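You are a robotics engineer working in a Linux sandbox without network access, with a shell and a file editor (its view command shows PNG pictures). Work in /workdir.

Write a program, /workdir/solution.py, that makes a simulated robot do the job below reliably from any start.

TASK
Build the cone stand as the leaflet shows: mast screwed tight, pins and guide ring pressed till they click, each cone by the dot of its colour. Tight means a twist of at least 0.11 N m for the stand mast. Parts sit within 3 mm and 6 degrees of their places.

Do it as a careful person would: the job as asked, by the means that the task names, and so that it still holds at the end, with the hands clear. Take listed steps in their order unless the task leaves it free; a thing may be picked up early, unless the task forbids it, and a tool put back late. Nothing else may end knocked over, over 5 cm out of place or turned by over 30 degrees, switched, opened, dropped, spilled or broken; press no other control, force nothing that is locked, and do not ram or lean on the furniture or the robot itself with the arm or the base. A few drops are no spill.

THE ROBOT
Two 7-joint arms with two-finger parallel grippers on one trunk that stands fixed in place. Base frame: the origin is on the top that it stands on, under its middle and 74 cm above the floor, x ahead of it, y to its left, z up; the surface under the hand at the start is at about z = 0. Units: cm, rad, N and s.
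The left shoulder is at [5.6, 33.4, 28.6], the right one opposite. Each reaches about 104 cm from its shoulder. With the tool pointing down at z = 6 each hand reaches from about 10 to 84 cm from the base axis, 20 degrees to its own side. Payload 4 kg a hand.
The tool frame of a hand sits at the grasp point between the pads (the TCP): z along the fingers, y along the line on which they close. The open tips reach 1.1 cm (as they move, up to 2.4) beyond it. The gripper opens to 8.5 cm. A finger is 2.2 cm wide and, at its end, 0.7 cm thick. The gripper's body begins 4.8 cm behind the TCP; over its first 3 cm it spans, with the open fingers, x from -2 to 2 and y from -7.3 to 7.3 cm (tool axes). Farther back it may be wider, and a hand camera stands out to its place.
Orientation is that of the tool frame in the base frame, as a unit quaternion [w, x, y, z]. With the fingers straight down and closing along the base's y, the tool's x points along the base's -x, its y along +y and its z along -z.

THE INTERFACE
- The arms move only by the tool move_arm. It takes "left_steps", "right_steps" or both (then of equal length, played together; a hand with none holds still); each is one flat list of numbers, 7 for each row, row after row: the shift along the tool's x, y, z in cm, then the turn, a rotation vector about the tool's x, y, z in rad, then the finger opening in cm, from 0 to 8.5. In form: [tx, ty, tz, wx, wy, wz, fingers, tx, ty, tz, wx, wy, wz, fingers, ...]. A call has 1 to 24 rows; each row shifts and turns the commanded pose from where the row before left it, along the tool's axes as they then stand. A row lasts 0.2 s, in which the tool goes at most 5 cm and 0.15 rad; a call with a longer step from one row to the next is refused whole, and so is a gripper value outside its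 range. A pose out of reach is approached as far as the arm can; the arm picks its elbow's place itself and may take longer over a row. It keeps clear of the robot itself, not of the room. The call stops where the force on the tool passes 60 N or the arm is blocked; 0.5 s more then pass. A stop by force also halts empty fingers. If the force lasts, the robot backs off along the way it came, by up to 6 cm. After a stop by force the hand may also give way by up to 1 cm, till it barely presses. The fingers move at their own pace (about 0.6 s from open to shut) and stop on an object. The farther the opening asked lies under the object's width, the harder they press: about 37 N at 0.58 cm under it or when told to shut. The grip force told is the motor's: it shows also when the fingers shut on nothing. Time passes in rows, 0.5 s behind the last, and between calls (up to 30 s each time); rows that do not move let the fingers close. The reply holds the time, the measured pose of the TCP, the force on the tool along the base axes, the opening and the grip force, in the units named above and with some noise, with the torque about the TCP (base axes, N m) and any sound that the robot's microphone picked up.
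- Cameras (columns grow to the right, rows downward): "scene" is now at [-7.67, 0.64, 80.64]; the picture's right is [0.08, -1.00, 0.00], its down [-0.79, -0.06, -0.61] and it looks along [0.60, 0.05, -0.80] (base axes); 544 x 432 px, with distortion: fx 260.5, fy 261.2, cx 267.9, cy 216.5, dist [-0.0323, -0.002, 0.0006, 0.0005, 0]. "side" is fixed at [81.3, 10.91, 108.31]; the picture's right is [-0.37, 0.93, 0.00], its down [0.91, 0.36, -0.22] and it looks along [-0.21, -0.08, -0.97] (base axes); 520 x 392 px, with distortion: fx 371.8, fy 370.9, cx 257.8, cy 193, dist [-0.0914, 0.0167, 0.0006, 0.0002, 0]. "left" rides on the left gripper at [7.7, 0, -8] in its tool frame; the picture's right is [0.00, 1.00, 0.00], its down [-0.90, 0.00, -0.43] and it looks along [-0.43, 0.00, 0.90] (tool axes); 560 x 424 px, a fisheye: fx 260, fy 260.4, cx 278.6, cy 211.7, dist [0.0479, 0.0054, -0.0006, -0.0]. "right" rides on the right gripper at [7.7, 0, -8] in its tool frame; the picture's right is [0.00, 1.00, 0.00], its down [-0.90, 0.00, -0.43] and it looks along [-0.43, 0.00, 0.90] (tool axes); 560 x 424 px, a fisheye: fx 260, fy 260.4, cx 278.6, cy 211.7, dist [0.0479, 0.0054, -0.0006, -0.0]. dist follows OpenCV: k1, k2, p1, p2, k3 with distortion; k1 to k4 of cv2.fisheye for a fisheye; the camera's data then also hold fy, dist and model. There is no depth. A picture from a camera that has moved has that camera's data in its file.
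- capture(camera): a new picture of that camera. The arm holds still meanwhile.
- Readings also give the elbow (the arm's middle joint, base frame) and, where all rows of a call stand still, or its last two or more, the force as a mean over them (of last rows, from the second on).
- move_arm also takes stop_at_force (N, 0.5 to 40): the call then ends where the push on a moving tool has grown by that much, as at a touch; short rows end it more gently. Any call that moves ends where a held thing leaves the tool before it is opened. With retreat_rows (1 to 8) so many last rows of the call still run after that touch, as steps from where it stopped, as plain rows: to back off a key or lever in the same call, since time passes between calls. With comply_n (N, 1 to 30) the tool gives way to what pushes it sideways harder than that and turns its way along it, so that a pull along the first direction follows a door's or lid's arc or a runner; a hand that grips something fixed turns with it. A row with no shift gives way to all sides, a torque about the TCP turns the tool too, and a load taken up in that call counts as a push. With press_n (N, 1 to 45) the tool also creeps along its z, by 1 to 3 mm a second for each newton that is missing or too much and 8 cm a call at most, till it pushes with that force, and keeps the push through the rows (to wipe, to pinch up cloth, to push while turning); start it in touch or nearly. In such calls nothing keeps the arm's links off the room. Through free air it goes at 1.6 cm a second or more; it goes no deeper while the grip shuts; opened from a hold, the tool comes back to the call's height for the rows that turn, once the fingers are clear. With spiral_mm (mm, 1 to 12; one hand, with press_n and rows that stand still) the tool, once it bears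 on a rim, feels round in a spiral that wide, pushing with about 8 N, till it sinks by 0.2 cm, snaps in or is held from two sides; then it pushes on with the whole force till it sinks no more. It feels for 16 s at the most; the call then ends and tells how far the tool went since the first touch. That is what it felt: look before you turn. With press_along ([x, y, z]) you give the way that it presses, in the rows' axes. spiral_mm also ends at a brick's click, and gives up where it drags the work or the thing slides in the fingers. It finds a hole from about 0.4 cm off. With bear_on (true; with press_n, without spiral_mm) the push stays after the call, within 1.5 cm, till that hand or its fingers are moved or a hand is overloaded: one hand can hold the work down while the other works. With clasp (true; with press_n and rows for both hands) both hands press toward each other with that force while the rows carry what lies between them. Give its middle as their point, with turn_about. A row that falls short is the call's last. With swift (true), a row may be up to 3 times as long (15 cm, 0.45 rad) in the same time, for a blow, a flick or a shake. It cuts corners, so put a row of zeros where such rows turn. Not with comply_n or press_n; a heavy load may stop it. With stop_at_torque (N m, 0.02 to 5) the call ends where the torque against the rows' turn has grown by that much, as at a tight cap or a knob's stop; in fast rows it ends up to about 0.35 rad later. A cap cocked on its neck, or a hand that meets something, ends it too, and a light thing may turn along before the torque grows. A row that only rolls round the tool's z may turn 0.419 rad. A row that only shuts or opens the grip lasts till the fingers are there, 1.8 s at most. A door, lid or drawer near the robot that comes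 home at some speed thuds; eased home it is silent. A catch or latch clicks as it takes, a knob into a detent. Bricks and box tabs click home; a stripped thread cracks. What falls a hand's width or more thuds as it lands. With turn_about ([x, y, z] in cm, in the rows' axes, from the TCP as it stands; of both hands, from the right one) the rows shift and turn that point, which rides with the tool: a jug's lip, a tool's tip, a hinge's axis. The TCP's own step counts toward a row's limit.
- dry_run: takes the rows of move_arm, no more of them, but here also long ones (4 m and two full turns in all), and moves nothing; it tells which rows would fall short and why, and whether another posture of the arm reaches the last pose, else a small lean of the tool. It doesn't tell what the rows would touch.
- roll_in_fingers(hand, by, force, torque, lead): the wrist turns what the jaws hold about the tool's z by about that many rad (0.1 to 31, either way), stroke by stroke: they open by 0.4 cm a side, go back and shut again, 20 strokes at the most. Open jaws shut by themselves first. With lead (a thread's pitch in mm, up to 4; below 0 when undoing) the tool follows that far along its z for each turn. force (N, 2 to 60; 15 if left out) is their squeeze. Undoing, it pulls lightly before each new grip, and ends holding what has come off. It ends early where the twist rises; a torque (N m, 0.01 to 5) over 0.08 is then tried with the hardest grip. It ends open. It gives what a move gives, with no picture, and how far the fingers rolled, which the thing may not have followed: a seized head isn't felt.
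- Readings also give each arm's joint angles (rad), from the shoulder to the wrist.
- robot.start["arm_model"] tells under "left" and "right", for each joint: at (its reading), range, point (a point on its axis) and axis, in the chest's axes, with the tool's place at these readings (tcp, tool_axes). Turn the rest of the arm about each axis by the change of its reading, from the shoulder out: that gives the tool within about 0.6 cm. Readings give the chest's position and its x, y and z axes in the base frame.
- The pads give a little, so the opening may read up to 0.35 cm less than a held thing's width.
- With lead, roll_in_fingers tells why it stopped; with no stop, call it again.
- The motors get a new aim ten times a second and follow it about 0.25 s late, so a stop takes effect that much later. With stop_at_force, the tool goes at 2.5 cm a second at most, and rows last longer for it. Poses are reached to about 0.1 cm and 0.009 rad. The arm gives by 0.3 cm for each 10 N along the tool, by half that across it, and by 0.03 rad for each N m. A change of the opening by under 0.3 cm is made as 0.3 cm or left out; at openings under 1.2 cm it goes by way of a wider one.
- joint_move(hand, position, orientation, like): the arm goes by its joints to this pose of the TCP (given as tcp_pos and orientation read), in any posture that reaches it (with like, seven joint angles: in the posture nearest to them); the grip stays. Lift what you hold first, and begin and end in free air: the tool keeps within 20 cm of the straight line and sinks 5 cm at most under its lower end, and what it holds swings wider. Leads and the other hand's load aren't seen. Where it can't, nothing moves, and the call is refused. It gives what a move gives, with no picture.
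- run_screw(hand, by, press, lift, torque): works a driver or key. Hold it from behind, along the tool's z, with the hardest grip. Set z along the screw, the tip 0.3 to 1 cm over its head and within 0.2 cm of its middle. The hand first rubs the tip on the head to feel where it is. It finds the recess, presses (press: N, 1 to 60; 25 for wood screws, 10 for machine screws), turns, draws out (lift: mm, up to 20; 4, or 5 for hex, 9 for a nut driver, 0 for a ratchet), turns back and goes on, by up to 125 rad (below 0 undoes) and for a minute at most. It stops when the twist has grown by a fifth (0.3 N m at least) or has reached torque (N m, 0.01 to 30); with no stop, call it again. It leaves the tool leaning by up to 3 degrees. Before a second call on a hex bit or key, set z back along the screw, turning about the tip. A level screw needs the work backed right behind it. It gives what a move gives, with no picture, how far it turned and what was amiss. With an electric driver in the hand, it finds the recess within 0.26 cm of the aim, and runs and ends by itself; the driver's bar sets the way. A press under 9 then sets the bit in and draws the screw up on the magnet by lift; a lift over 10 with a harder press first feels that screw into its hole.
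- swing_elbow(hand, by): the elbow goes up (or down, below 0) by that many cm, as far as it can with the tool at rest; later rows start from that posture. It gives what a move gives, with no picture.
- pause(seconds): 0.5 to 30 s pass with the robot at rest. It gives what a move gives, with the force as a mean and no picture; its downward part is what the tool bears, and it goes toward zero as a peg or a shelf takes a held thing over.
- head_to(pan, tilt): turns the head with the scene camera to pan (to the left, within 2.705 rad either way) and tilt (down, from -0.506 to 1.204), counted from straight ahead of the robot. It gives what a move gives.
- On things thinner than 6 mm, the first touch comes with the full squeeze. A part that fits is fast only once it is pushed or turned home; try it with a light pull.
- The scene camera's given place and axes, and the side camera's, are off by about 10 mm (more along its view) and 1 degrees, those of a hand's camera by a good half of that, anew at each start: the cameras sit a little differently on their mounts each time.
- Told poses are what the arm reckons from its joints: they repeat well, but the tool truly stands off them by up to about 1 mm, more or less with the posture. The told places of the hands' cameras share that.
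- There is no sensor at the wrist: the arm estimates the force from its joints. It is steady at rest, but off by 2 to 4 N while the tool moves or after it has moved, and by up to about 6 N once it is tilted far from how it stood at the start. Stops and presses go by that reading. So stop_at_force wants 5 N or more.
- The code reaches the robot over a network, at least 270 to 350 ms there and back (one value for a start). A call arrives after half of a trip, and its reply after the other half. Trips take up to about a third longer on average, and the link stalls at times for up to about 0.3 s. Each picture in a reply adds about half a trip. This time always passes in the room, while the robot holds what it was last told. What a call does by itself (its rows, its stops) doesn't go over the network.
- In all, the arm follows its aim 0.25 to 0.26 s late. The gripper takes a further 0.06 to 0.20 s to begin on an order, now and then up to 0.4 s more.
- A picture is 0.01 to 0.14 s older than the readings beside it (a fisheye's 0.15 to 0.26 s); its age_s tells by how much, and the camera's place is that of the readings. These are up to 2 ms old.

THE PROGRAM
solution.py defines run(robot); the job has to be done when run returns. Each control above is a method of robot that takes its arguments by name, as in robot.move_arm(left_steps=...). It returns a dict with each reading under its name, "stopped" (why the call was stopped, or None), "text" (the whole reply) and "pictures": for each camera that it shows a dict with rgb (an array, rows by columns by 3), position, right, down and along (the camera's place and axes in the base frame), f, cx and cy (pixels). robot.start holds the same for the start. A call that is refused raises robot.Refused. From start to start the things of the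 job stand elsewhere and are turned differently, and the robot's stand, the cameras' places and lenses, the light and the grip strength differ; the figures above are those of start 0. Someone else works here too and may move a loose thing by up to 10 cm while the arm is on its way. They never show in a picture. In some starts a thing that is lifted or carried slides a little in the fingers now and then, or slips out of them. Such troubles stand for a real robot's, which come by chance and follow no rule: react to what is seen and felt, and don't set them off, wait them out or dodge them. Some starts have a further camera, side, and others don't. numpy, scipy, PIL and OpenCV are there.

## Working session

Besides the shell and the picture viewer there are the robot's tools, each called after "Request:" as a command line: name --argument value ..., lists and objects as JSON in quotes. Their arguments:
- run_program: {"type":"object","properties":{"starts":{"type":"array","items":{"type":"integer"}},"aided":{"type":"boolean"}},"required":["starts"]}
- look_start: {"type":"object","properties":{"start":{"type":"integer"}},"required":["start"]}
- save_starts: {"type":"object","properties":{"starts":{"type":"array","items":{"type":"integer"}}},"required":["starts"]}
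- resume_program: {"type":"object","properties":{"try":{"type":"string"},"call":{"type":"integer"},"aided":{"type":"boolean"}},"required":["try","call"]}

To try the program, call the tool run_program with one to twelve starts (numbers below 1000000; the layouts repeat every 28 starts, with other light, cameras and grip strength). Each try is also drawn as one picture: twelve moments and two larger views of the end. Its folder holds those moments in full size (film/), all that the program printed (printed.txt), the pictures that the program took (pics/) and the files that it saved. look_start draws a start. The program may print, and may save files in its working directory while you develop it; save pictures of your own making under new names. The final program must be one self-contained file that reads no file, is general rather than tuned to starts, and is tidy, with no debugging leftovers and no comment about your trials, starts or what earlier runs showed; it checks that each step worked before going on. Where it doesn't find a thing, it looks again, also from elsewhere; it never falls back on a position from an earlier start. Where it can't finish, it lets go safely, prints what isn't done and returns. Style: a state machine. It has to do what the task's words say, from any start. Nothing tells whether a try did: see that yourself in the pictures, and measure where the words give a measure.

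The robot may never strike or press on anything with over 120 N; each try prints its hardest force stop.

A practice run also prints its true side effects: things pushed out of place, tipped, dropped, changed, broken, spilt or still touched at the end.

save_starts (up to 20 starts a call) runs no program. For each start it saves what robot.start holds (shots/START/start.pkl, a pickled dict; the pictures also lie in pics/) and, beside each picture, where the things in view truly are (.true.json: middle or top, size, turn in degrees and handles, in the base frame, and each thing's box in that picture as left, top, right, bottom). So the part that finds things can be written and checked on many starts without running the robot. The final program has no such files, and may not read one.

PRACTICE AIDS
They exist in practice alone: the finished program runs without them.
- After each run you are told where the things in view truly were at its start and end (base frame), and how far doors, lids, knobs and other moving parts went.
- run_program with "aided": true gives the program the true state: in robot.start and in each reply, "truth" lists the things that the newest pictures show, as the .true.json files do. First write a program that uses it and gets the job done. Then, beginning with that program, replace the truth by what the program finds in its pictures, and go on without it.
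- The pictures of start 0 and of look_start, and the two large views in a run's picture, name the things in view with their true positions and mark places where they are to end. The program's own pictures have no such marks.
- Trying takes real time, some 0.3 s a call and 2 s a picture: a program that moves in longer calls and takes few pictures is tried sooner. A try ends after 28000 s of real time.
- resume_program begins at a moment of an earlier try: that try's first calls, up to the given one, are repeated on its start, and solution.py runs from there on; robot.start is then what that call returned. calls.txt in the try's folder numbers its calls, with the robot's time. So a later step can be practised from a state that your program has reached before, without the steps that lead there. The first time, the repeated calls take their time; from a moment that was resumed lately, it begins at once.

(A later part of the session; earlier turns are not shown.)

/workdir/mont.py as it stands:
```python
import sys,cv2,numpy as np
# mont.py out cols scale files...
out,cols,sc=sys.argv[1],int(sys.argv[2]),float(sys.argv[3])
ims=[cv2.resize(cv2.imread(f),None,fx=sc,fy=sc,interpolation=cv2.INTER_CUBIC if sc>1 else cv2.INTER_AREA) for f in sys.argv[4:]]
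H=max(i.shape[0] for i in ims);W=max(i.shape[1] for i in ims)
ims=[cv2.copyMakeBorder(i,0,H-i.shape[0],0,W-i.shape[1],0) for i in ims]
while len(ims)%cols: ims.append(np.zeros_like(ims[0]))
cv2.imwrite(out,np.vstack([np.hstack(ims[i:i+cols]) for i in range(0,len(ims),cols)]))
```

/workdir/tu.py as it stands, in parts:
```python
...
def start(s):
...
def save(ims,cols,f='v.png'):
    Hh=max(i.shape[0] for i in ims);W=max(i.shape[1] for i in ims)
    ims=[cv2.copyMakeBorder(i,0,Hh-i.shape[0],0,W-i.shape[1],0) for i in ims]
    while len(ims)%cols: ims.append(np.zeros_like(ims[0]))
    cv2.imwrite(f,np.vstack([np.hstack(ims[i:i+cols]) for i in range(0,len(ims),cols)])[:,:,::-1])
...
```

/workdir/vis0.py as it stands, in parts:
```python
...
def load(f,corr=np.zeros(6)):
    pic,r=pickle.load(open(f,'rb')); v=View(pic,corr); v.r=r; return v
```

View /workdir/v.png

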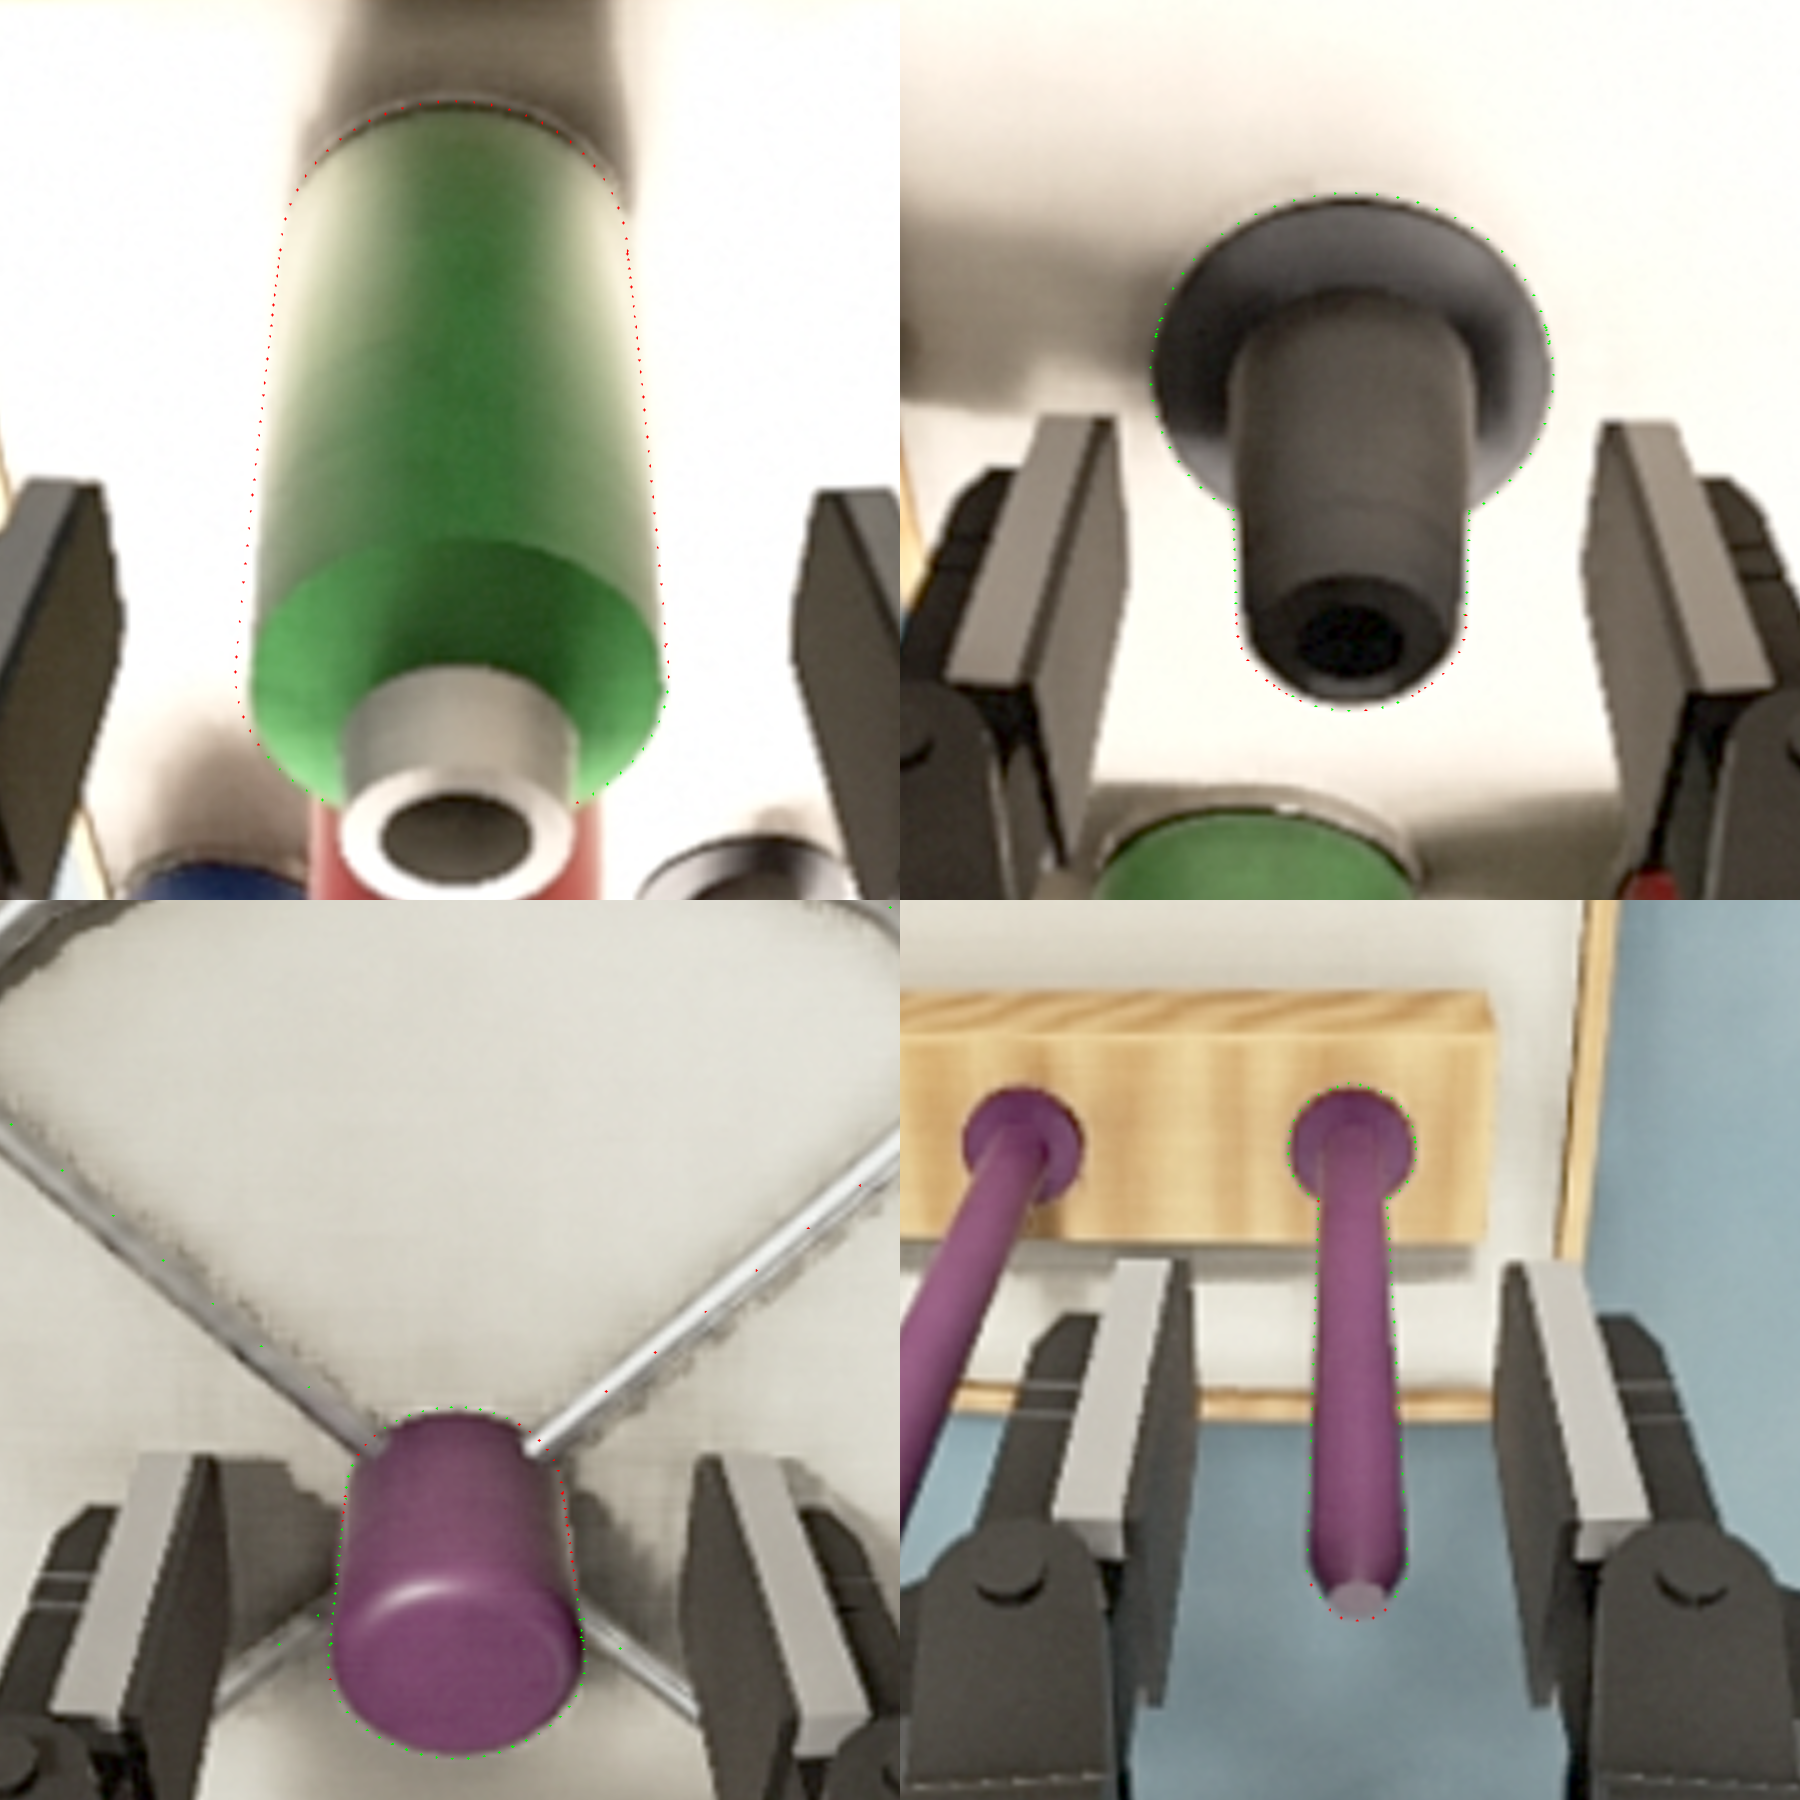

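```bash
cd /workdir && python - <<'EOF'
from tu import *
ims=[]
for s in (0,8,17,23,9,15):
    d,V,th=start(s); print(s,list(V),[ (t['centre'],t['size'],t['yaw']) for t in th if 'leaf' in t['name']], d['head pan, tilt'])
    ims.append(cv2.resize(V['scene'].rgb.astype(np.uint8),None,fx=1.2,fy=1.2))
save(ims,3)
EOF
python mont.py v2.png 3 1.1 runs/003_start0/leaf_{a,0,1,2,3,5}.png
```

```text
0 ['scene', 'right', 'left', 'side'] [] [0.077, 0.92]
8 ['scene', 'right', 'left', 'side'] [([32.3, 30.7, 13.3], [42.0, 19.3, 26.5], 36.0)] [-0.096, 0.984]
17 ['scene', 'right', 'left', 'side'] [([21.8, 19.8, 13.3], [42.0, 19.3, 26.5], 50.0)] [0.023, 1.037]
23 ['scene', 'right', 'left', 'side'] [] [0.012, 0.89]
9 ['scene', 'right', 'left', 'side'] [([22.0, -2.8, 13.3], [42.0, 19.3, 26.5], 89.0)] [0.065, 1.079]
15 ['scene', 'right', 'left', 'side'] [] [-0.302, 0.911]
```

View /workdir/v.png

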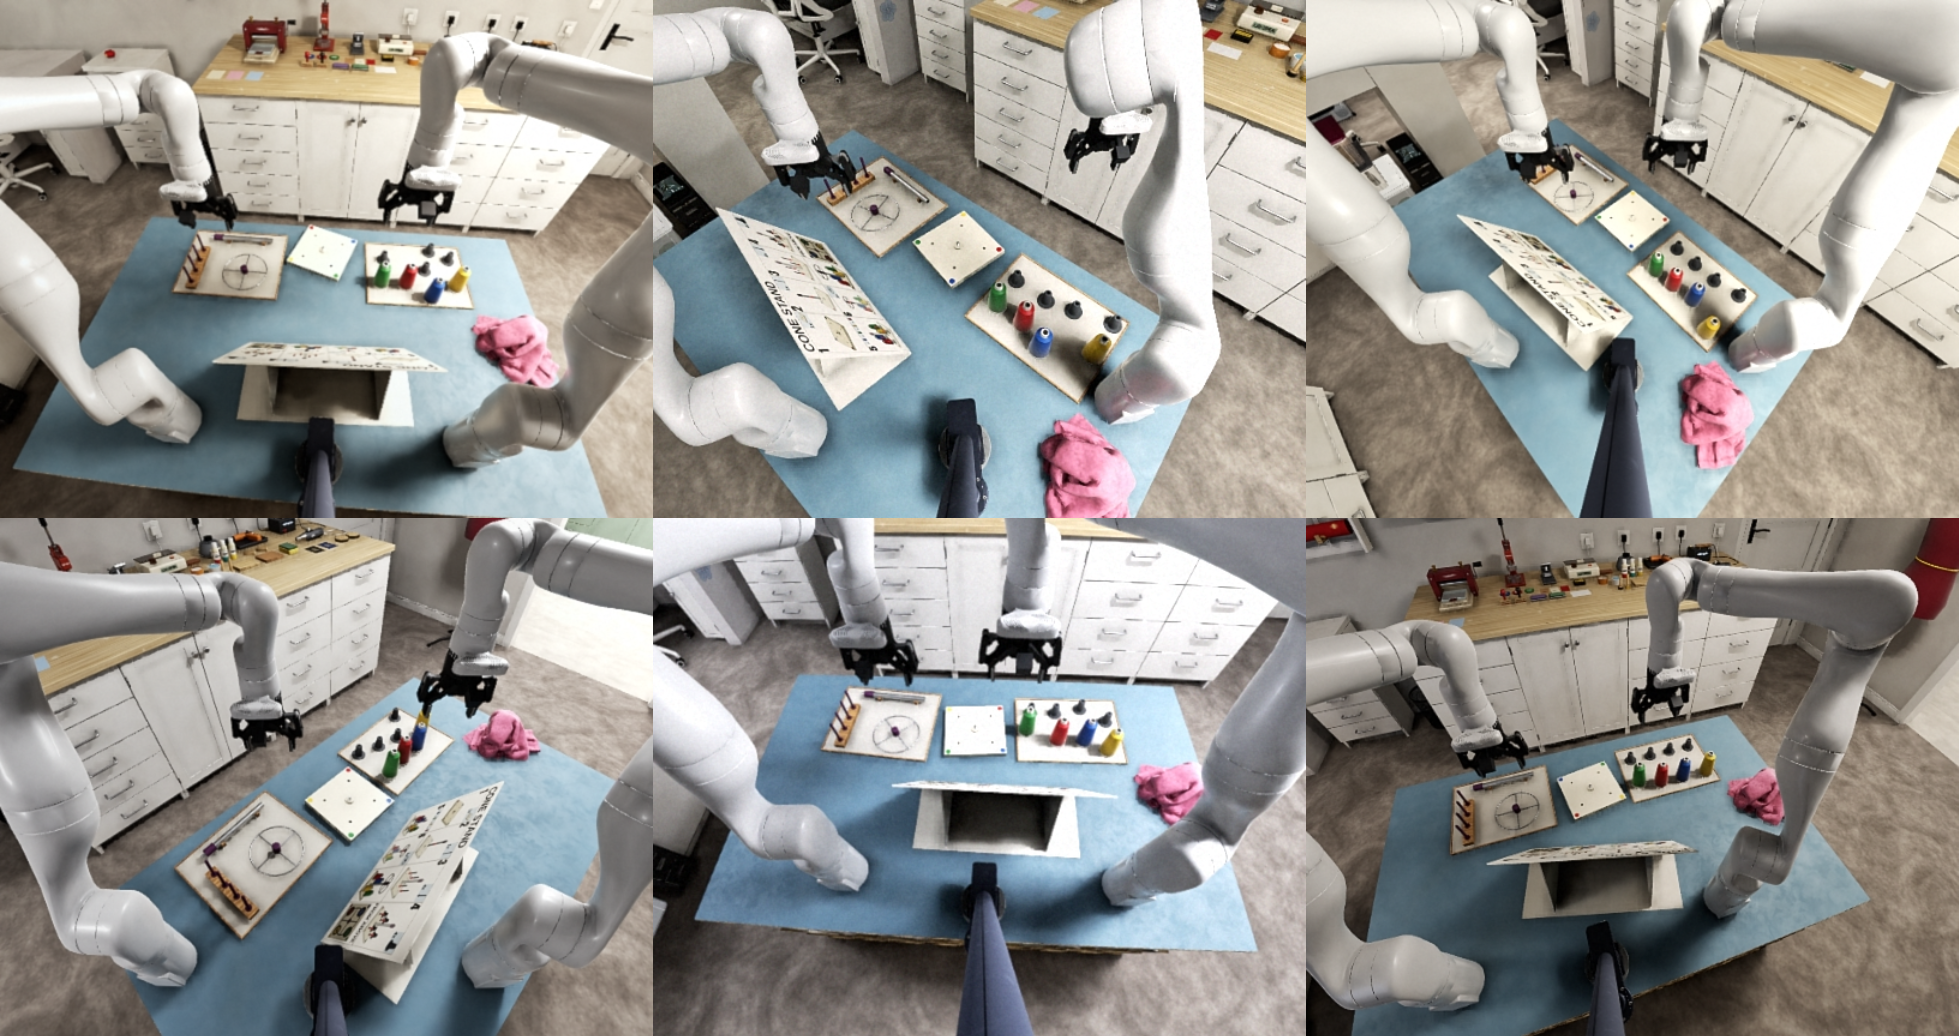

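```bash
cd /workdir && for r in 006 007; do echo "== $r"; sed -n '/^def run/,$p' runs/${r}_start0/solution.py; cut -c1-260 runs/${r}_start0/printed.txt; done
```

```text
== 006
def run(robot):
    g=Rig(robot); pi=np.pi
    g.grip={'left':0,'right':5}
    def rows(h,rr,tag='',**kw):
        g.last=robot.move_arm(**{h+'_steps':[float(x) for r in rr for x in r]},**kw); g.brief(h,tag); return g.last
    rows('right',[[0]*6+[0]]*4,'close'); g.brief('left'); g.grip['right']=0
    g.snap('left','ho3l')
    rows('left',[[0]*6+[5]]*3,'open'); g.grip['left']=5
    rows('left',[[0,0,-2,0,0,0,5]]*4,'back'); g.brief('right')
    g.snap('left','ho4l'); g.snap('right','ho4')
    RL=down(pi/2,0.9); g.go('left',np.array([60.1,17,15])-RL@CAM+[0,5,6],RL,grip=8.5)
    g.go('left',np.array([60.1,19,16])-RL@CAM,RL,grip=8.5)
    h='right'
    g.go(h,[60.01,3.09,25],down(-0.5*pi+0.01-pi),v=2)
    g.go(h,[60.01,3.09,25],down(-pi+0.2))
    g.go(h,[60.01,3.09,25],down(-1.2));g.go(h,[60.01,3.09,25],down(0))
    g.go(h,[60.01,3.09,23.2],down(0),v=1); g.brief(h,'over')
    g.snap('left','st0l'); g.snap(h,'st0')
    rows(h,[[0,0,0.2,0,0,0,0]]*12,'touch',stop_at_force=6)
    g.snap('left','st1l')
    r=rows(h,[[0]*7]*6,'spiral',press_n=10,spiral_mm=4); print(r['text'])
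    g.snap('left','st2l'); g.snap(h,'st2')
    for i in range(4):
        r=rows(h,[[0,0,0,0,0,0.3,0]]*4,'turn',press_n=8,stop_at_torque=0.15)
    print(r['text'])
    g.snap('left','st3l')
close 188.6 [55.96, 0.81, 23.84] F [1.1, 1.7, 1.6] T [-0.43, -0.11, 0.27] op 2.16 36.3 None []
 188.6 [55.99, 7.96, 18.04] F [-1.2, 0.0, -1.9] T [-0.05, -0.04, 0.12] op 1.56 37.2 None []
open 190.8 [55.98, 7.95, 18.04] F [-1.3, 0.0, -1.1] T [-0.11, -0.08, 0.1] op 5.04 0.0 None []
back 192.5 [55.9, 13.65, 23.76] F [-0.6, -0.6, -0.1] T [0.07, 0.02, -0.06] op 5.04 0.1 None []
 192.5 [55.96, 0.82, 23.81] F [0.8, 2.7, 1.2] T [-0.44, -0.11, 0.2] op 2.16 36.5 None []
over 212.2 [59.97, 3.17, 23.17] F [1.9, 1.9, -0.1] T [-0.34, 0.25, 0.22] op 2.16 36.6 None []
touch 216.5 [60.01, 3.11, 21.45] F [1.1, 2.5, 2.0] T [-0.41, 0.16, 0.2] op 2.16 36.8 stopped in row 12 (right hand): the force on the tool changed by as much as was asked; the commanded pose now lies on the row's line, as far along as the tool got ["stopped in
spiral 234.6 [59.68, 3.26, 21.49] F [7.1, 2.8, 7.9] T [-0.16, -0.04, 0.28] op 2.16 36.8 None ['the right tool went since the first touch: [-0.34, 0.14, 0.03]']
time_s: 234.6
left_tcp_pos: [60.13, 17.58, 5.0]
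left_orientation: [-0.307, -0.637, 0.637, -0.307]
left_contact_force: [0.3, -0.5, -0.7]
left_mean force: [0.3, -0.54, -0.56]
left_torque: [0.09, 0.04, 0.0]
left_opening: 8.52
left_grasp_force: 0.0
left_joint angles: [-0.653, 1.33, -1.004, 1.449, 0.117, 0.782, 1.655]
left_elbow: [37.89, 58.39, 39.12]
right_tcp_pos: [59.68, 3.26, 21.49]
right_orientation: [0.007, -0.008, 1.0, 0.0]
right_contact_force: [7.1, 2.8, 7.9]
right_mean force: [1.79, 0.14, 7.61]
right_torque: [-0.16, -0.04, 0.28]
right_opening: 2.16
right_grasp_force: 36.8
right_joint angles: [0.445, 0.948, -0.489, 0.724, 0.401, 1.524, 2.395]
right_elbow: [36.92, -18.89, 53.4]
right joints allow a turn about the tool's z of: [5.934, -0.698]
the right tool went since the first touch: [-0.34, 0.14, 0.03]
chest position: [-0.01, 0.0, 28.57]
chest axes: [[1.0, 0.0, 0.0001], [0.0, 1.0, 0.0], [-0.0001, 0.0, 1.0]]
head pan, tilt: [0.077, 0.92]
turn 238.6 [59.6, 3.31, 21.48] F [6.1, 3.0, 8.0] T [-0.39, 0.04, 0.2] op 2.16 37.3 None []
turn 241.3 [59.61, 3.3, 21.47] F [5.3, 3.0, 7.3] T [-0.34, -0.06, -0.05] op 2.16 36.9 None []
turn 242.8 [59.69, 3.29, 21.41] F [2.1, 2.9, 0.4] T [-0.49, 0.21, 0.22] op 2.16 36.0 stopped in row 2 (right hand): the torque grew by the amount asked; the commanded pose is now the measured one ['stopped in row 2 (right hand): the torque grew by the amount a
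turn 245.5 [59.71, 3.31, 21.36] F [0.0, 3.3, 6.1] T [-0.54, 0.05, 0.2] op 2.16 36.5 None []
time_s: 245.5
left_tcp_pos: [60.13, 17.58, 5.0]
left_orientation: [-0.307, -0.637, 0.637, -0.307]
left_contact_force: [0.1, -0.5, -0.7]
left_torque: [0.09, 0.03, 0.01]
left_opening: 8.52
left_grasp_force: 0.1
left_joint angles: [-0.653, 1.33, -1.004, 1.449, 0.117, 0.782, 1.655]
left_elbow: [37.89, 58.39, 39.12]
right_tcp_pos: [59.71, 3.31, 21.36]
right_orientation: [0.0, 0.938, -0.347, 0.005]
right_contact_force: [0.0, 3.3, 6.1]
right_torque: [-0.54, 0.05, 0.2]
right_opening: 2.16
right_grasp_force: 36.5
right_joint angles: [0.667, 0.913, 0.22, 0.726, -0.168, 1.51, -1.229]
right_elbow: [32.59, -12.79, 54.18]
right joints allow a turn about the tool's z of: [1.92, -4.538]
chest position: [-0.01, 0.0, 28.57]
chest axes: [[1.0, 0.0, 0.0001], [0.0, 1.0, 0.0], [-0.0001, 0.0, 1.0]]
head pan, tilt: [0.077, 0.92]
== 007
def run(robot):
    g=Rig(robot); pi=np.pi
    g.grip={'left':8.5,'right':0}
    h='right'
    for i in range(8):
        g.last=r=robot.roll_in_fingers(hand=h,by=4,lead=1.5,torque=0.2); g.brief(h,'roll'); print(r['right_joint angles'],[k for k in r if not k.startswith(('left','right'))])
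        g.snap('left',f'roll{i}')
    print(r['text'])
roll 265.0 [59.8, 3.39, 21.35] F [0.6, 2.2, 0.6] T [-0.68, 0.08, 0.06] op 3.24 0.0 None ['fingers rolled: 3.997', 'strokes: 3']
[0.703, 0.925, 0.349, 0.717, -0.276, 1.527, -2.021] ['stopped', 'text', 'time_s', 'chest position', 'chest axes', 'head pan, tilt', 'fingers rolled', 'strokes', 'pictures']
roll 293.9 [59.75, 3.33, 21.31] F [-0.3, 1.3, -0.5] T [-0.3, -0.09, 0.24] op 3.24 0.1 None ['fingers rolled: 3.997', 'strokes: 3']
[0.564, 0.909, -0.093, 0.737, 0.077, 1.484, 0.117] ['stopped', 'text', 'time_s', 'chest position', 'chest axes', 'head pan, tilt', 'fingers rolled', 'strokes', 'pictures']
roll 314.6 [59.76, 3.39, 21.25] F [-0.2, 1.2, 1.0] T [-0.31, -0.11, 0.16] op 3.24 0.1 None ['fingers rolled: 3.997', 'strokes: 3']
[0.616, 0.897, 0.059, 0.757, -0.04, 1.466, -0.674] ['stopped', 'text', 'time_s', 'chest position', 'chest axes', 'head pan, tilt', 'fingers rolled', 'strokes', 'pictures']
roll 335.1 [59.75, 3.51, 21.26] F [-0.3, 1.6, -0.2] T [-0.35, -0.19, -0.03] op 3.24 0.1 None ['fingers rolled: 3.997', 'strokes: 3']
[0.677, 0.899, 0.218, 0.761, -0.154, 1.471, -1.466] ['stopped', 'text', 'time_s', 'chest position', 'chest axes', 'head pan, tilt', 'fingers rolled', 'strokes', 'pictures']
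roll 355.8 [59.69, 3.53, 21.34] F [-0.3, 1.3, 0.7] T [-0.29, -0.04, 0.05] op 3.24 0.1 None ['fingers rolled: 3.997', 'strokes: 2']
[0.74, 0.895, 0.377, 0.787, -0.267, 1.461, -2.25] ['stopped', 'text', 'time_s', 'chest position', 'chest axes', 'head pan, tilt', 'fingers rolled', 'strokes', 'pictures']
roll 381.0 [59.79, 3.44, 21.31] F [0.2, 1.1, -0.1] T [-0.18, -0.06, 0.19] op 3.24 0.0 the twist at the wrist rose to the torque asked for ['fingers rolled: 0.75', 'strokes: 3', 'stopped: the twist at the wrist rose to the torque asked for']
[0.531, 0.916, -0.192, 0.731, 0.15, 1.487, 0.442] ['stopped', 'text', 'time_s', 'chest position', 'chest axes', 'head pan, tilt', 'fingers rolled', 'strokes', 'pictures']
roll 393.1 [59.78, 3.45, 21.3] F [0.2, 2.1, -0.3] T [-0.43, -0.03, 0.06] op 3.24 0.1 the twist at the wrist rose to the torque asked for ['fingers rolled: 0.017', 'strokes: 2', 'stopped: the twist at the wrist rose to the torque asked for']
[0.536, 0.918, -0.175, 0.728, 0.134, 1.491, 0.353] ['stopped', 'text', 'time_s', 'chest position', 'chest axes', 'head pan, tilt', 'fingers rolled', 'strokes', 'pictures']
roll 405.2 [59.78, 3.45, 21.3] F [0.0, 0.6, 0.3] T [-0.31, 0.07, 0.19] op 3.24 0.1 the twist at the wrist rose to the torque asked for ['fingers rolled: 0.035', 'strokes: 2', 'stopped: the twist at the wrist rose to the torque asked for']
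[0.545, 0.916, -0.148, 0.73, 0.113, 1.489, 0.223] ['stopped', 'text', 'time_s', 'chest position', 'chest axes', 'head pan, tilt', 'fingers rolled', 'strokes', 'pictures']
time_s: 405.2
left_tcp_pos: [60.1, 17.57, 5.01]
left_orientation: [-0.307, -0.637, 0.637, -0.307]
left_contact_force: [-0.3, -0.3, -1.3]
left_mean force: [-0.35, -0.34, -1.19]
left_torque: [0.0, -0.03, 0.04]
left_opening: 8.52
left_grasp_force: 0.1
left_joint angles: [-0.653, 1.33, -1.004, 1.449, 0.117, 0.782, 1.655]
left_elbow: [37.9, 58.4, 39.11]
right_tcp_pos: [59.78, 3.45, 21.3]
right_orientation: [-0.004, 0.908, 0.419, 0.006]
right_contact_force: [0.0, 0.6, 0.3]
right_mean force: [-0.02, 0.52, 0.28]
right_torque: [-0.31, 0.07, 0.19]
right_opening: 3.24
right_grasp_force: 0.1
right_joint angles: [0.545, 0.916, -0.148, 0.73, 0.113, 1.489, 0.223]
right_elbow: [34.81, -16.21, 54.3]
chest position: [-0.01, 0.0, 28.57]
chest axes: [[1.0, 0.0, 0.0], [0.0, 1.0, 0.0], [0.0, 0.0, 1.0]]
head pan, tilt: [0.077, 0.92]
fingers rolled: 0.035
strokes: 2
stopped: the twist at the wrist rose to the torque asked for
```

```bash
cd /workdir && for r in 008 009; do echo "== $r"; sed -n '/^def run/,$p' runs/${r}_start0/solution.py; cut -c1-230 runs/${r}_start0/printed.txt; done; python -c "
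import pickle
d=pickle.load(open('shots/0/start.pkl','rb'))
for j in d['arm_model']['left']['joints'] if 'joints' in d['arm_model']['left'] else d['arm_model']['left']: print(j)
print({k:v for k,v in d['pictures']['left'].items() if k!='rgb'}); print(d.keys())"
```

```text
== 008
def run(robot):
    g=Rig(robot)
    g.grip={'left':8.5,'right':3.2}
    h='left'
    p,R=g.pose(h); g.go(h,p+[0,0,12],R)
    R=down(-pi/2+2*pi,-0.5)
    g.go(h,[60,22,18],down(pi),grip=0); g.go(h,[60,22,18],down(1.5*pi),grip=0)
    tip=np.array([58,10.5,1.8])
    g.go(h,tip+[0,0,3]-R[:,2]*2.4,R); g.snap('scene','hold_s')
    pa=list(R.T@[0,0,-1.])
    g.go(h,tip+[0,0,-0.5]-R[:,2]*2.4,R,v=0.3,stop_at_force=6,settle=0); g.brief(h,'touch')
    g.rr(h,[[0]*7]*8,'bear',press_n=12,press_along=pa,bear_on=True)
    g.snap('left','bear0')
    for t in (0.2,0.3,0.45):
        g.last=robot.roll_in_fingers(hand='right',by=2,lead=1.25,torque=t); g.brief('right',f'roll {t}'); g.brief('left')
        print(robot.capture(camera='side').get('truth'))
    g.snap('left','bear1')
    g.rr('right',[[0,0,0,0,0,0,5]]*2+[[0,0,-2,0,0,0,5]]*3); g.grip['right']=5
    g.go('right',[45,-25,30],down(-1.5),grip=8.5)
    p,R=g.pose(h); g.go(h,p+[0,5,12],R,grip=3)
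    x=np.array([59.8,3.5,np.radians(158.4),1.8])
    g.go(h,[43.9,42.5,16],down(pi),grip=3);g.go(h,[43.9,42.5,14],down(pi/2),grip=3)
    g.go(h,[43.9,42.5,8.5]); g.go(h,[43.9,42.5,8.5],grip=0,settle=4)
    g.go(h,[43.9,42.5,15],v=1.5)
    P=pts(x,5,7.9); k=0
    d=P[k]-x[[0,1,3]]; yaw=np.arctan2(-d[1],-d[0]); print(P[k],yaw)
    yaw=0.2
    g.go(h,[48,15,15],down(yaw)); g.go(h,[P[k][0],P[k][1],12]); 
    x=see_base(g,h,x,'pin_over'); P=pts(x,5,7.9)
    g.go(h,[P[k][0],P[k][1],10]); g.brief(h,'over'); g.snap(h,'pin_over2'); print(P[k])
    g.rr(h,[[0,0,0.15,0,0,0,0]]*14,'down',stop_at_force=8)
    for f in (10,20,30,40):
        g.rr(h,[[0]*7]*6,f'press{f}',press_n=f)
    g.snap(h,'pin_in')
    g.rr(h,[[0,0,0,0,0,0,3]]*3); g.rr(h,[[0,0,-2,0,0,0,3]]*3); g.snap(h,'pin_done')
STOP stopped in row 12 (left hand): the force on the tool changed by as much as was asked; the commanded pose now lies on the row's line, as far along as the tool got
touch 420.5 [58.06, 11.79, 4.39] F [-1.3, 0.8, 0.6] T [0.11, -0.17, 0.15] op 0.0 27.4 stopped in row 12 (left hand): the force on the tool changed by as much as was asked; the commanded pose now lies on the row's line, as far alon
bear 422.9 [58.09, 11.75, 4.38] F [-3.4, 1.9, 11.8] T [0.14, -0.11, 0.15] op 0.0 27.0 None []
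roll 0.2 434.9 [59.74, 3.44, 21.35] F [-0.6, 1.0, 0.6] T [-0.27, -0.06, 0.25] op 3.24 0.0 the twist at the wrist rose to the torque asked for ['fingers rolled: 0.035', 'strokes: 2', 'stopped: the twist at the wrist rose to the tor
 434.9 [58.09, 11.75, 4.38] F [-3.4, 1.9, 11.6] T [0.14, -0.1, 0.12] op 0.0 27.2 the twist at the wrist rose to the torque asked for ['fingers rolled: 0.035', 'strokes: 2', 'stopped: the twist at the wrist rose to the torque asked
[{'name': 'cone stand base', 'centre': [59.8, 3.5, 1.7], 'size': [18.0, 18.0, 3.4], 'yaw': 158.0, 'tilt': 0, 'foot_top_z': [0.0, 3.4]}, {'name': 'cone holder', 'centre': [60.1, -38.5, 2.6], 'size': [4.4, 4.4, 4.2], 'yaw': 1.0, 'ti
roll 0.3 446.4 [59.7, 3.43, 21.33] F [0.1, 2.3, 0.6] T [-0.39, -0.03, 0.16] op 3.24 0.0 the twist at the wrist rose to the torque asked for ['fingers rolled: 0.035', 'strokes: 2', 'stopped: the twist at the wrist rose to the torqu
 446.4 [58.09, 11.75, 4.38] F [-3.3, 2.1, 11.8] T [0.12, -0.09, 0.12] op 0.0 26.8 the twist at the wrist rose to the torque asked for ['fingers rolled: 0.035', 'strokes: 2', 'stopped: the twist at the wrist rose to the torque aske
[{'name': 'cone stand base', 'centre': [59.8, 3.5, 1.7], 'size': [18.0, 18.0, 3.4], 'yaw': 158.0, 'tilt': 0, 'foot_top_z': [0.0, 3.4]}, {'name': 'cone holder', 'centre': [60.1, -38.5, 2.6], 'size': [4.4, 4.4, 4.2], 'yaw': 1.0, 'ti
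roll 0.45 459.6 [59.68, 3.46, 21.33] F [-0.2, 3.4, -0.1] T [-0.64, -0.08, 0.09] op 3.24 0.1 the twist at the wrist rose to the torque asked for ['fingers rolled: 0.297', 'strokes: 2', 'stopped: the twist at the wrist rose to the t
 459.6 [58.09, 11.75, 4.38] F [-3.4, 2.0, 11.7] T [0.12, -0.11, 0.14] op 0.0 26.7 the twist at the wrist rose to the torque asked for ['fingers rolled: 0.297', 'strokes: 2', 'stopped: the twist at the wrist rose to the torque aske
[{'name': 'cone stand base', 'centre': [59.8, 3.5, 1.7], 'size': [18.0, 18.0, 3.4], 'yaw': 158.0, 'tilt': 0, 'foot_top_z': [0.0, 3.4]}, {'name': 'cone holder', 'centre': [60.1, -38.5, 2.6], 'size': [4.4, 4.4, 4.2], 'yaw': 1.0, 'ti
 462.8 [59.6, 3.37, 27.29] F [1.6, 2.9, -0.4] T [-0.45, 0.21, 0.05] op 5.04 0.0 None []
[53.31049481  0.69174033  1.8       ] 0.40840704496667324
base left [59.788  3.556  2.764  1.82 ] 6 0.038
over 488.9 [53.27, 0.69, 9.96] F [-0.8, -0.7, 0.5] T [0.15, -0.22, 0.06] op 0.76 36.5 None []
[53.29554489  0.75399129  1.82      ]
down 492.3 [53.34, 0.71, 9.07] F [0.5, 0.1, 2.8] T [0.19, -0.09, 0.05] op 0.76 37.2 stopped in row 10 (left hand): the force on the tool changed by as much as was asked; the commanded pose now lies on the row's line, as far along 
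press10 494.4 [53.34, 0.74, 8.8] F [-1.4, 0.5, 7.8] T [0.38, -0.14, 0.06] op 0.76 36.7 None []
press20 496.5 [53.32, 0.72, 8.65] F [-2.6, 2.3, 19.2] T [0.38, 0.01, 0.09] op 0.76 36.9 None []
press30 498.5 [53.33, 0.71, 8.17] F [-5.7, 5.6, 30.2] T [0.42, 0.12, 0.07] op 0.76 37.1 None ['heard: snap']
press40 500.5 [53.45, 0.72, 7.46] F [-5.9, 5.1, 33.8] T [0.7, -0.04, 0.07] op 0.76 36.8 None []
 503.8 [53.36, 0.83, 7.46] F [-0.9, -1.6, 0.8] T [0.38, -0.25, 0.08] op 3.04 0.0 None []
 505.3 [53.25, 0.79, 11.53] F [-0.3, 0.0, 0.1] T [0.15, -0.09, -0.08] op 3.04 0.0 None []
== 009
def run(robot):
    g=Rig(robot)
    g.grip={'left':3,'right':8.5}
    h='left'
    p,R=g.pose(h)
    g.go(h,[53.3,0.75,13],R,grip=0,settle=4)
    g.rr(h,[[0,0,0.15,0,0,0,0]]*14,'down',stop_at_force=8)
    g.rr(h,[[0]*7]*6,'press',press_n=45); g.snap(h,'pin_top')
    g.go(h,[53.3,0.75,14],R); g.go(h,[46,5,20]); g.go(h,[45,28,25],down(1),grip=8.5)
    h='right'
    g.go(h,[58.5,-16.9,18],down(-pi),grip=4.5); g.go(h,[58.42,-17,4.8],v=3)
    g.go(h,[58.42,-17,4.8],grip=0,settle=4); g.brief(h,'holder')
    g.go(h,[58.5,-16.9,18],v=2)
    g.go(h,[50,-10,18],down(-1.5)); g.go(h,[53.2,0.66,15],down(0.2)); g.snap(h,'hold_over'); g.brief(h)
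    g.go(h,[53.2,0.66,14.3])
    g.rr(h,[[0,0,0.4,0,0,0,0]]*23,'down',stop_at_force=6); g.snap(h,'hold_in')
    g.rr(h,[[0,0,0,0,0,0,4.5]]*3); g.rr(h,[[0,0,-2,0,0,0,4.5]]*4); g.grip[h]=4.5; g.snap(h,'hold_done')
    truth(robot,'holder','base')
    g.go(h,[50,-10,20]);
    g.go(h,[49.2,-15.6,18],down(-pi/2),grip=6.5); g.go(h,[49.1,-15.7,9.5],v=3)
    g.go(h,[49.1,-15.7,9.5],grip=0,settle=4); g.brief(h,'cone')
    g.go(h,[49.2,-15.6,20],v=2)
    g.go(h,[50,-10,20],down(-0.5)); g.go(h,[53.2,0.66,19.5],down(0.2)); g.snap(h,'cone_over')
    g.rr(h,[[0,0,0.45,0,0,0,0]]*23,'down',stop_at_force=6); g.snap(h,'cone_in')
    g.rr(h,[[0]*7]*6,'press',press_n=8)
    g.rr(h,[[0,0,0,0,0,0,6.5]]*3); g.rr(h,[[0,0,-2,0,0,0,6.5]]*4); g.grip[h]=6.5; g.snap(h,'cone_done')
    truth(robot,'cone')
    g.go(h,[48,-8,22]); g.go(h,[45,-25,28],down(-0.5))
    h='left'
    g.go(h,[50,27.5,12],down(pi/4),grip=4.5); g.go(h,[50,27.5,3.5])
    g.go(h,[50,27.5,3.5],grip=0,settle=4); g.brief(h,'ring')
    g.go(h,[50,27.5,28],v=3); g.snap(h,'ring_up')
    g.go(h,[59.79,3.56,28],down(np.radians(158.4-135))); g.snap(h,'ring_over'); 
    g.go(h,[59.79,3.56,27]); g.brief(h,'over')
    g.rr(h,[[0,0,0.15,0,0,0,0]]*14,'down',stop_at_force=8)
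    for f in (10,18,26,34):
        g.rr(h,[[0]*7]*6,f'press{f}',press_n=f)
    g.snap(h,'ring_in')
    g.rr(h,[[0,0,0,0,0,0,4.5]]*3); g.rr(h,[[0,0,-2,0,0,0,4.5]]*2); g.snap(h,'ring_done')
    truth(robot,'ring','mast')
down 510.4 [53.4, 0.63, 11.76] F [-0.2, -1.4, 2.0] T [0.32, 0.05, -0.05] op 0.0 29.5 ['stopped in row 12 (left hand): the force on the tool changed by as muc']
press 512.5 [53.76, 0.21, 11.74] F [-3.1, 0.4, 43.3] T [0.41, 0.15, -0.12] op 0.0 26.6 []
holder 527.3 [58.48, -16.95, 4.81] F [-0.4, 2.4, -0.1] T [-0.56, -0.21, 0.17] op 2.24 36.9 []
 537.4 [53.22, 0.68, 15.04] F [0.8, 0.6, -0.4] T [-0.18, 0.05, 0.27] op 2.24 36.9 []
down 541.1 [53.21, 0.69, 13.76] F [-1.2, 3.0, 0.1] T [-0.65, -0.22, 0.25] op 2.24 36.8 ['stopped in row 4 (right hand): the force on the tool changed by as muc']
 543.4 [53.17, 0.7, 13.74] F [0.3, 2.5, -1.2] T [-0.56, -0.04, 0.2] op 4.52 0.1 []
 545.1 [53.09, 0.73, 21.75] F [1.3, 2.5, -1.3] T [-0.39, -0.04, 0.09] op 4.52 0.1 []
   T cone stand base [59.8, 3.6, 1.7] 158.0 0 [0.0, 3.4]
   T cone holder [53.2, 0.9, 4.2] 4.0 2 [2.0, 6.5]
cone 556.1 [49.08, -15.69, 9.49] F [0.7, 1.7, 0.9] T [-0.47, 0.15, 0.11] op 3.76 36.5 []
down 569.4 [53.23, 0.68, 11.37] F [0.4, 2.0, -1.0] T [-0.21, -0.06, 0.18] op 3.76 36.7 ['stopped in row 20 (right hand): the force on the tool changed by as mu']
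press 571.9 [53.23, 0.71, 11.36] F [0.3, 0.3, 7.1] T [-0.32, 0.08, 0.16] op 3.76 36.8 []
 574.2 [53.23, 0.71, 11.36] F [1.0, 1.7, -2.0] T [-0.19, 0.02, 0.16] op 6.56 0.1 []
 575.9 [53.1, 0.67, 18.79] F [-1.0, 1.3, -0.8] T [-0.16, -0.42, 0.04] op 6.56 0.0 []
   T cone stand base [59.8, 3.6, 1.7] 158.0 0 [0.0, 3.4]
   T green rayon cone [53.2, 0.7, 7.4] 102.0 0 [2.4, 12.5]
   T cone holder [53.2, 0.8, 4.2] 5.0 0 [2.1, 6.4]
ring 587.2 [50.0, 27.53, 3.52] F [-0.6, -0.5, 0.8] T [0.17, -0.12, -0.02] op 2.2 36.6 []
over 595.4 [59.79, 3.63, 27.06] F [0.4, -1.3, -0.1] T [0.2, 0.08, -0.12] op 2.2 36.9 []
down 599.4 [59.83, 3.63, 25.44] F [0.2, -0.5, 1.1] T [0.23, 0.11, -0.08] op 2.2 37.0 ['stopped in row 14 (left hand): the force on the tool changed by as muc']
press10 601.5 [59.84, 3.6, 25.43] F [-0.5, -0.1, 8.9] T [0.3, 0.22, -0.07] op 2.2 37.0 []
press18 603.5 [59.84, 3.56, 25.4] F [-3.0, 1.8, 17.0] T [0.28, 0.24, -0.08] op 2.2 36.9 []
press26 605.5 [59.85, 3.57, 25.23] F [-4.3, 2.4, 23.7] T [0.29, 0.22, -0.05] op 2.2 36.9 []
press34 607.6 [59.81, 3.58, 25.06] F [-6.5, 3.8, 32.8] T [0.43, 0.27, -0.04] op 2.2 36.8 ['heard: snap']
 610.1 [59.79, 3.61, 25.06] F [-0.7, -1.1, 0.8] T [0.2, -0.07, -0.03] op 4.52 0.2 []
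 611.5 [59.8, 3.61, 26.63] F [0.3, -1.6, -0.5] T [0.37, -0.02, -0.05] op 4.52 0.2 []
   T stand mast [59.8, 3.6, 12.9] -176.0 0 [2.3, 23.5]
   T guide ring [59.8, 3.6, 23.6] -22.0 0 [22.2, 24.9]
at
range
point
axis
slides
tcp
tool_axes
{'position': array([37.4 , 30.4 , 34.35]), 'right': array([-1.4e-03,  1.0e+00, -5.0e-04]), 'down': array([0.9023, 0.0015, 0.4312]), 'along': array([ 4.312e-01,  2.000e-04, -9.023e-01]), 'f': 260.0, 'cx': 278.6, 'cy': 211.7, 'fy': 260.4, 'dist': array([ 0.0479,  0.0054, -0.0006, -0.    ]), 'model': 'fisheye', 'age_s': 0.157}
dict_keys(['stopped', 'text', 'time_s', 'left_tcp_pos', 'left_orientation', 'left_contact_force', 'left_torque', 'left_opening', 'left_grasp_force', 'left_joint angles', 'left_elbow', 'right_tcp_pos', 'right_orientation', 'right_contact_force', 'right_torque', 'right_opening', 'right_grasp_force', 'right_joint angles', 'right_elbow', 'chest position', 'chest axes', 'head pan, tilt', 'pictures', 'arm_model'])
```

```bash
cd /workdir && python -c "
import pickle
d=pickle.load(open('shots/0/start.pkl','rb'))
m=d['arm_model']['left']
for k,v in m.items(): print(k,v)
"; cat runs/009_start0/calls.txt | tail -5; cat explib.sh
```

```text
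at [-0.75747, 0.51295, -1.23342, 1.69873, 0.50213, 1.29364, 2.56197]
range [[-3.05433, 3.05433], [-2.19911, 2.19911], [-3.05433, 3.05433], [0.03491, 2.53073], [-3.05433, 3.05433], [-2.04204, 2.04204], [-3.05433, 3.05433]]
point [[6.0, 33.0, -12.83], [5.63, 33.39, 0.0], [12.69, 40.95, 18.33], [19.96, 47.53, 36.96], [36.51, 36.04, 31.58], [45.03, 30.45, 28.69], [45.04, 30.42, 11.95]]
axis [[0.0, 0.0, -1.0], [-0.6871, 0.7265, 0.0], [0.3566, 0.3372, 0.8713], [0.3699, 0.8054, -0.4631], [0.8054, -0.5264, -0.2723], [0.5471, 0.837, 0.0], [0.0012, -0.0008, -1.0]]
slides [False, False, False, False, False, False, False]
tcp [45.06, 30.41, -2.26]
tool_axes [[-1.0, -0.0007, -0.0012], [-0.0007, 1.0, -0.0008], [0.0012, -0.0008, -1.0]]
216 607.9 s capture
217 610.1 s move_arm
218 611.5 s move_arm
219 611.9 s capture
220 612.4 s capture
cat lib0.py; grep -v 'import \*' vis0.py; sed -n '2,/^if __name__/p' t2.py | head -n -1
python3 -c "
import numpy as np
print('CO=',{h:np.load(f'corr0_{h}.npy').round(5).tolist() for h in ('left','right')})"
cat <<'F'
pi=np.pi
def see_base(g,h,x,name,ks=range(8)):
    v=View(g.snap(h,name),np.array(CO[h])); z={'left':1.82,'right':1.70}[h]
    x=np.r_[x[:3],z]
    for _ in range(2):
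        P=pts(x,5,7.9); m=[disc(v,P[k],0.38 if k<4 else 0.75) for k in ks]
        ok=[(k,a[0]) for k,a in zip(ks,m) if a[2]<0.03 and abs(a[1]-(0.38 if k<4 else 0.75))<0.08]
        r=least_squares(lambda y:np.concatenate([(pts(np.r_[y,z],5,7.9)[k]-c)[:2] for k,c in ok]),x[:3],loss='soft_l1',f_scale=0.03); x=np.r_[r.x,z]
    print('base',h,x.round(3),len(ok),np.abs(r.fun).max().round(3)); return x
F
```

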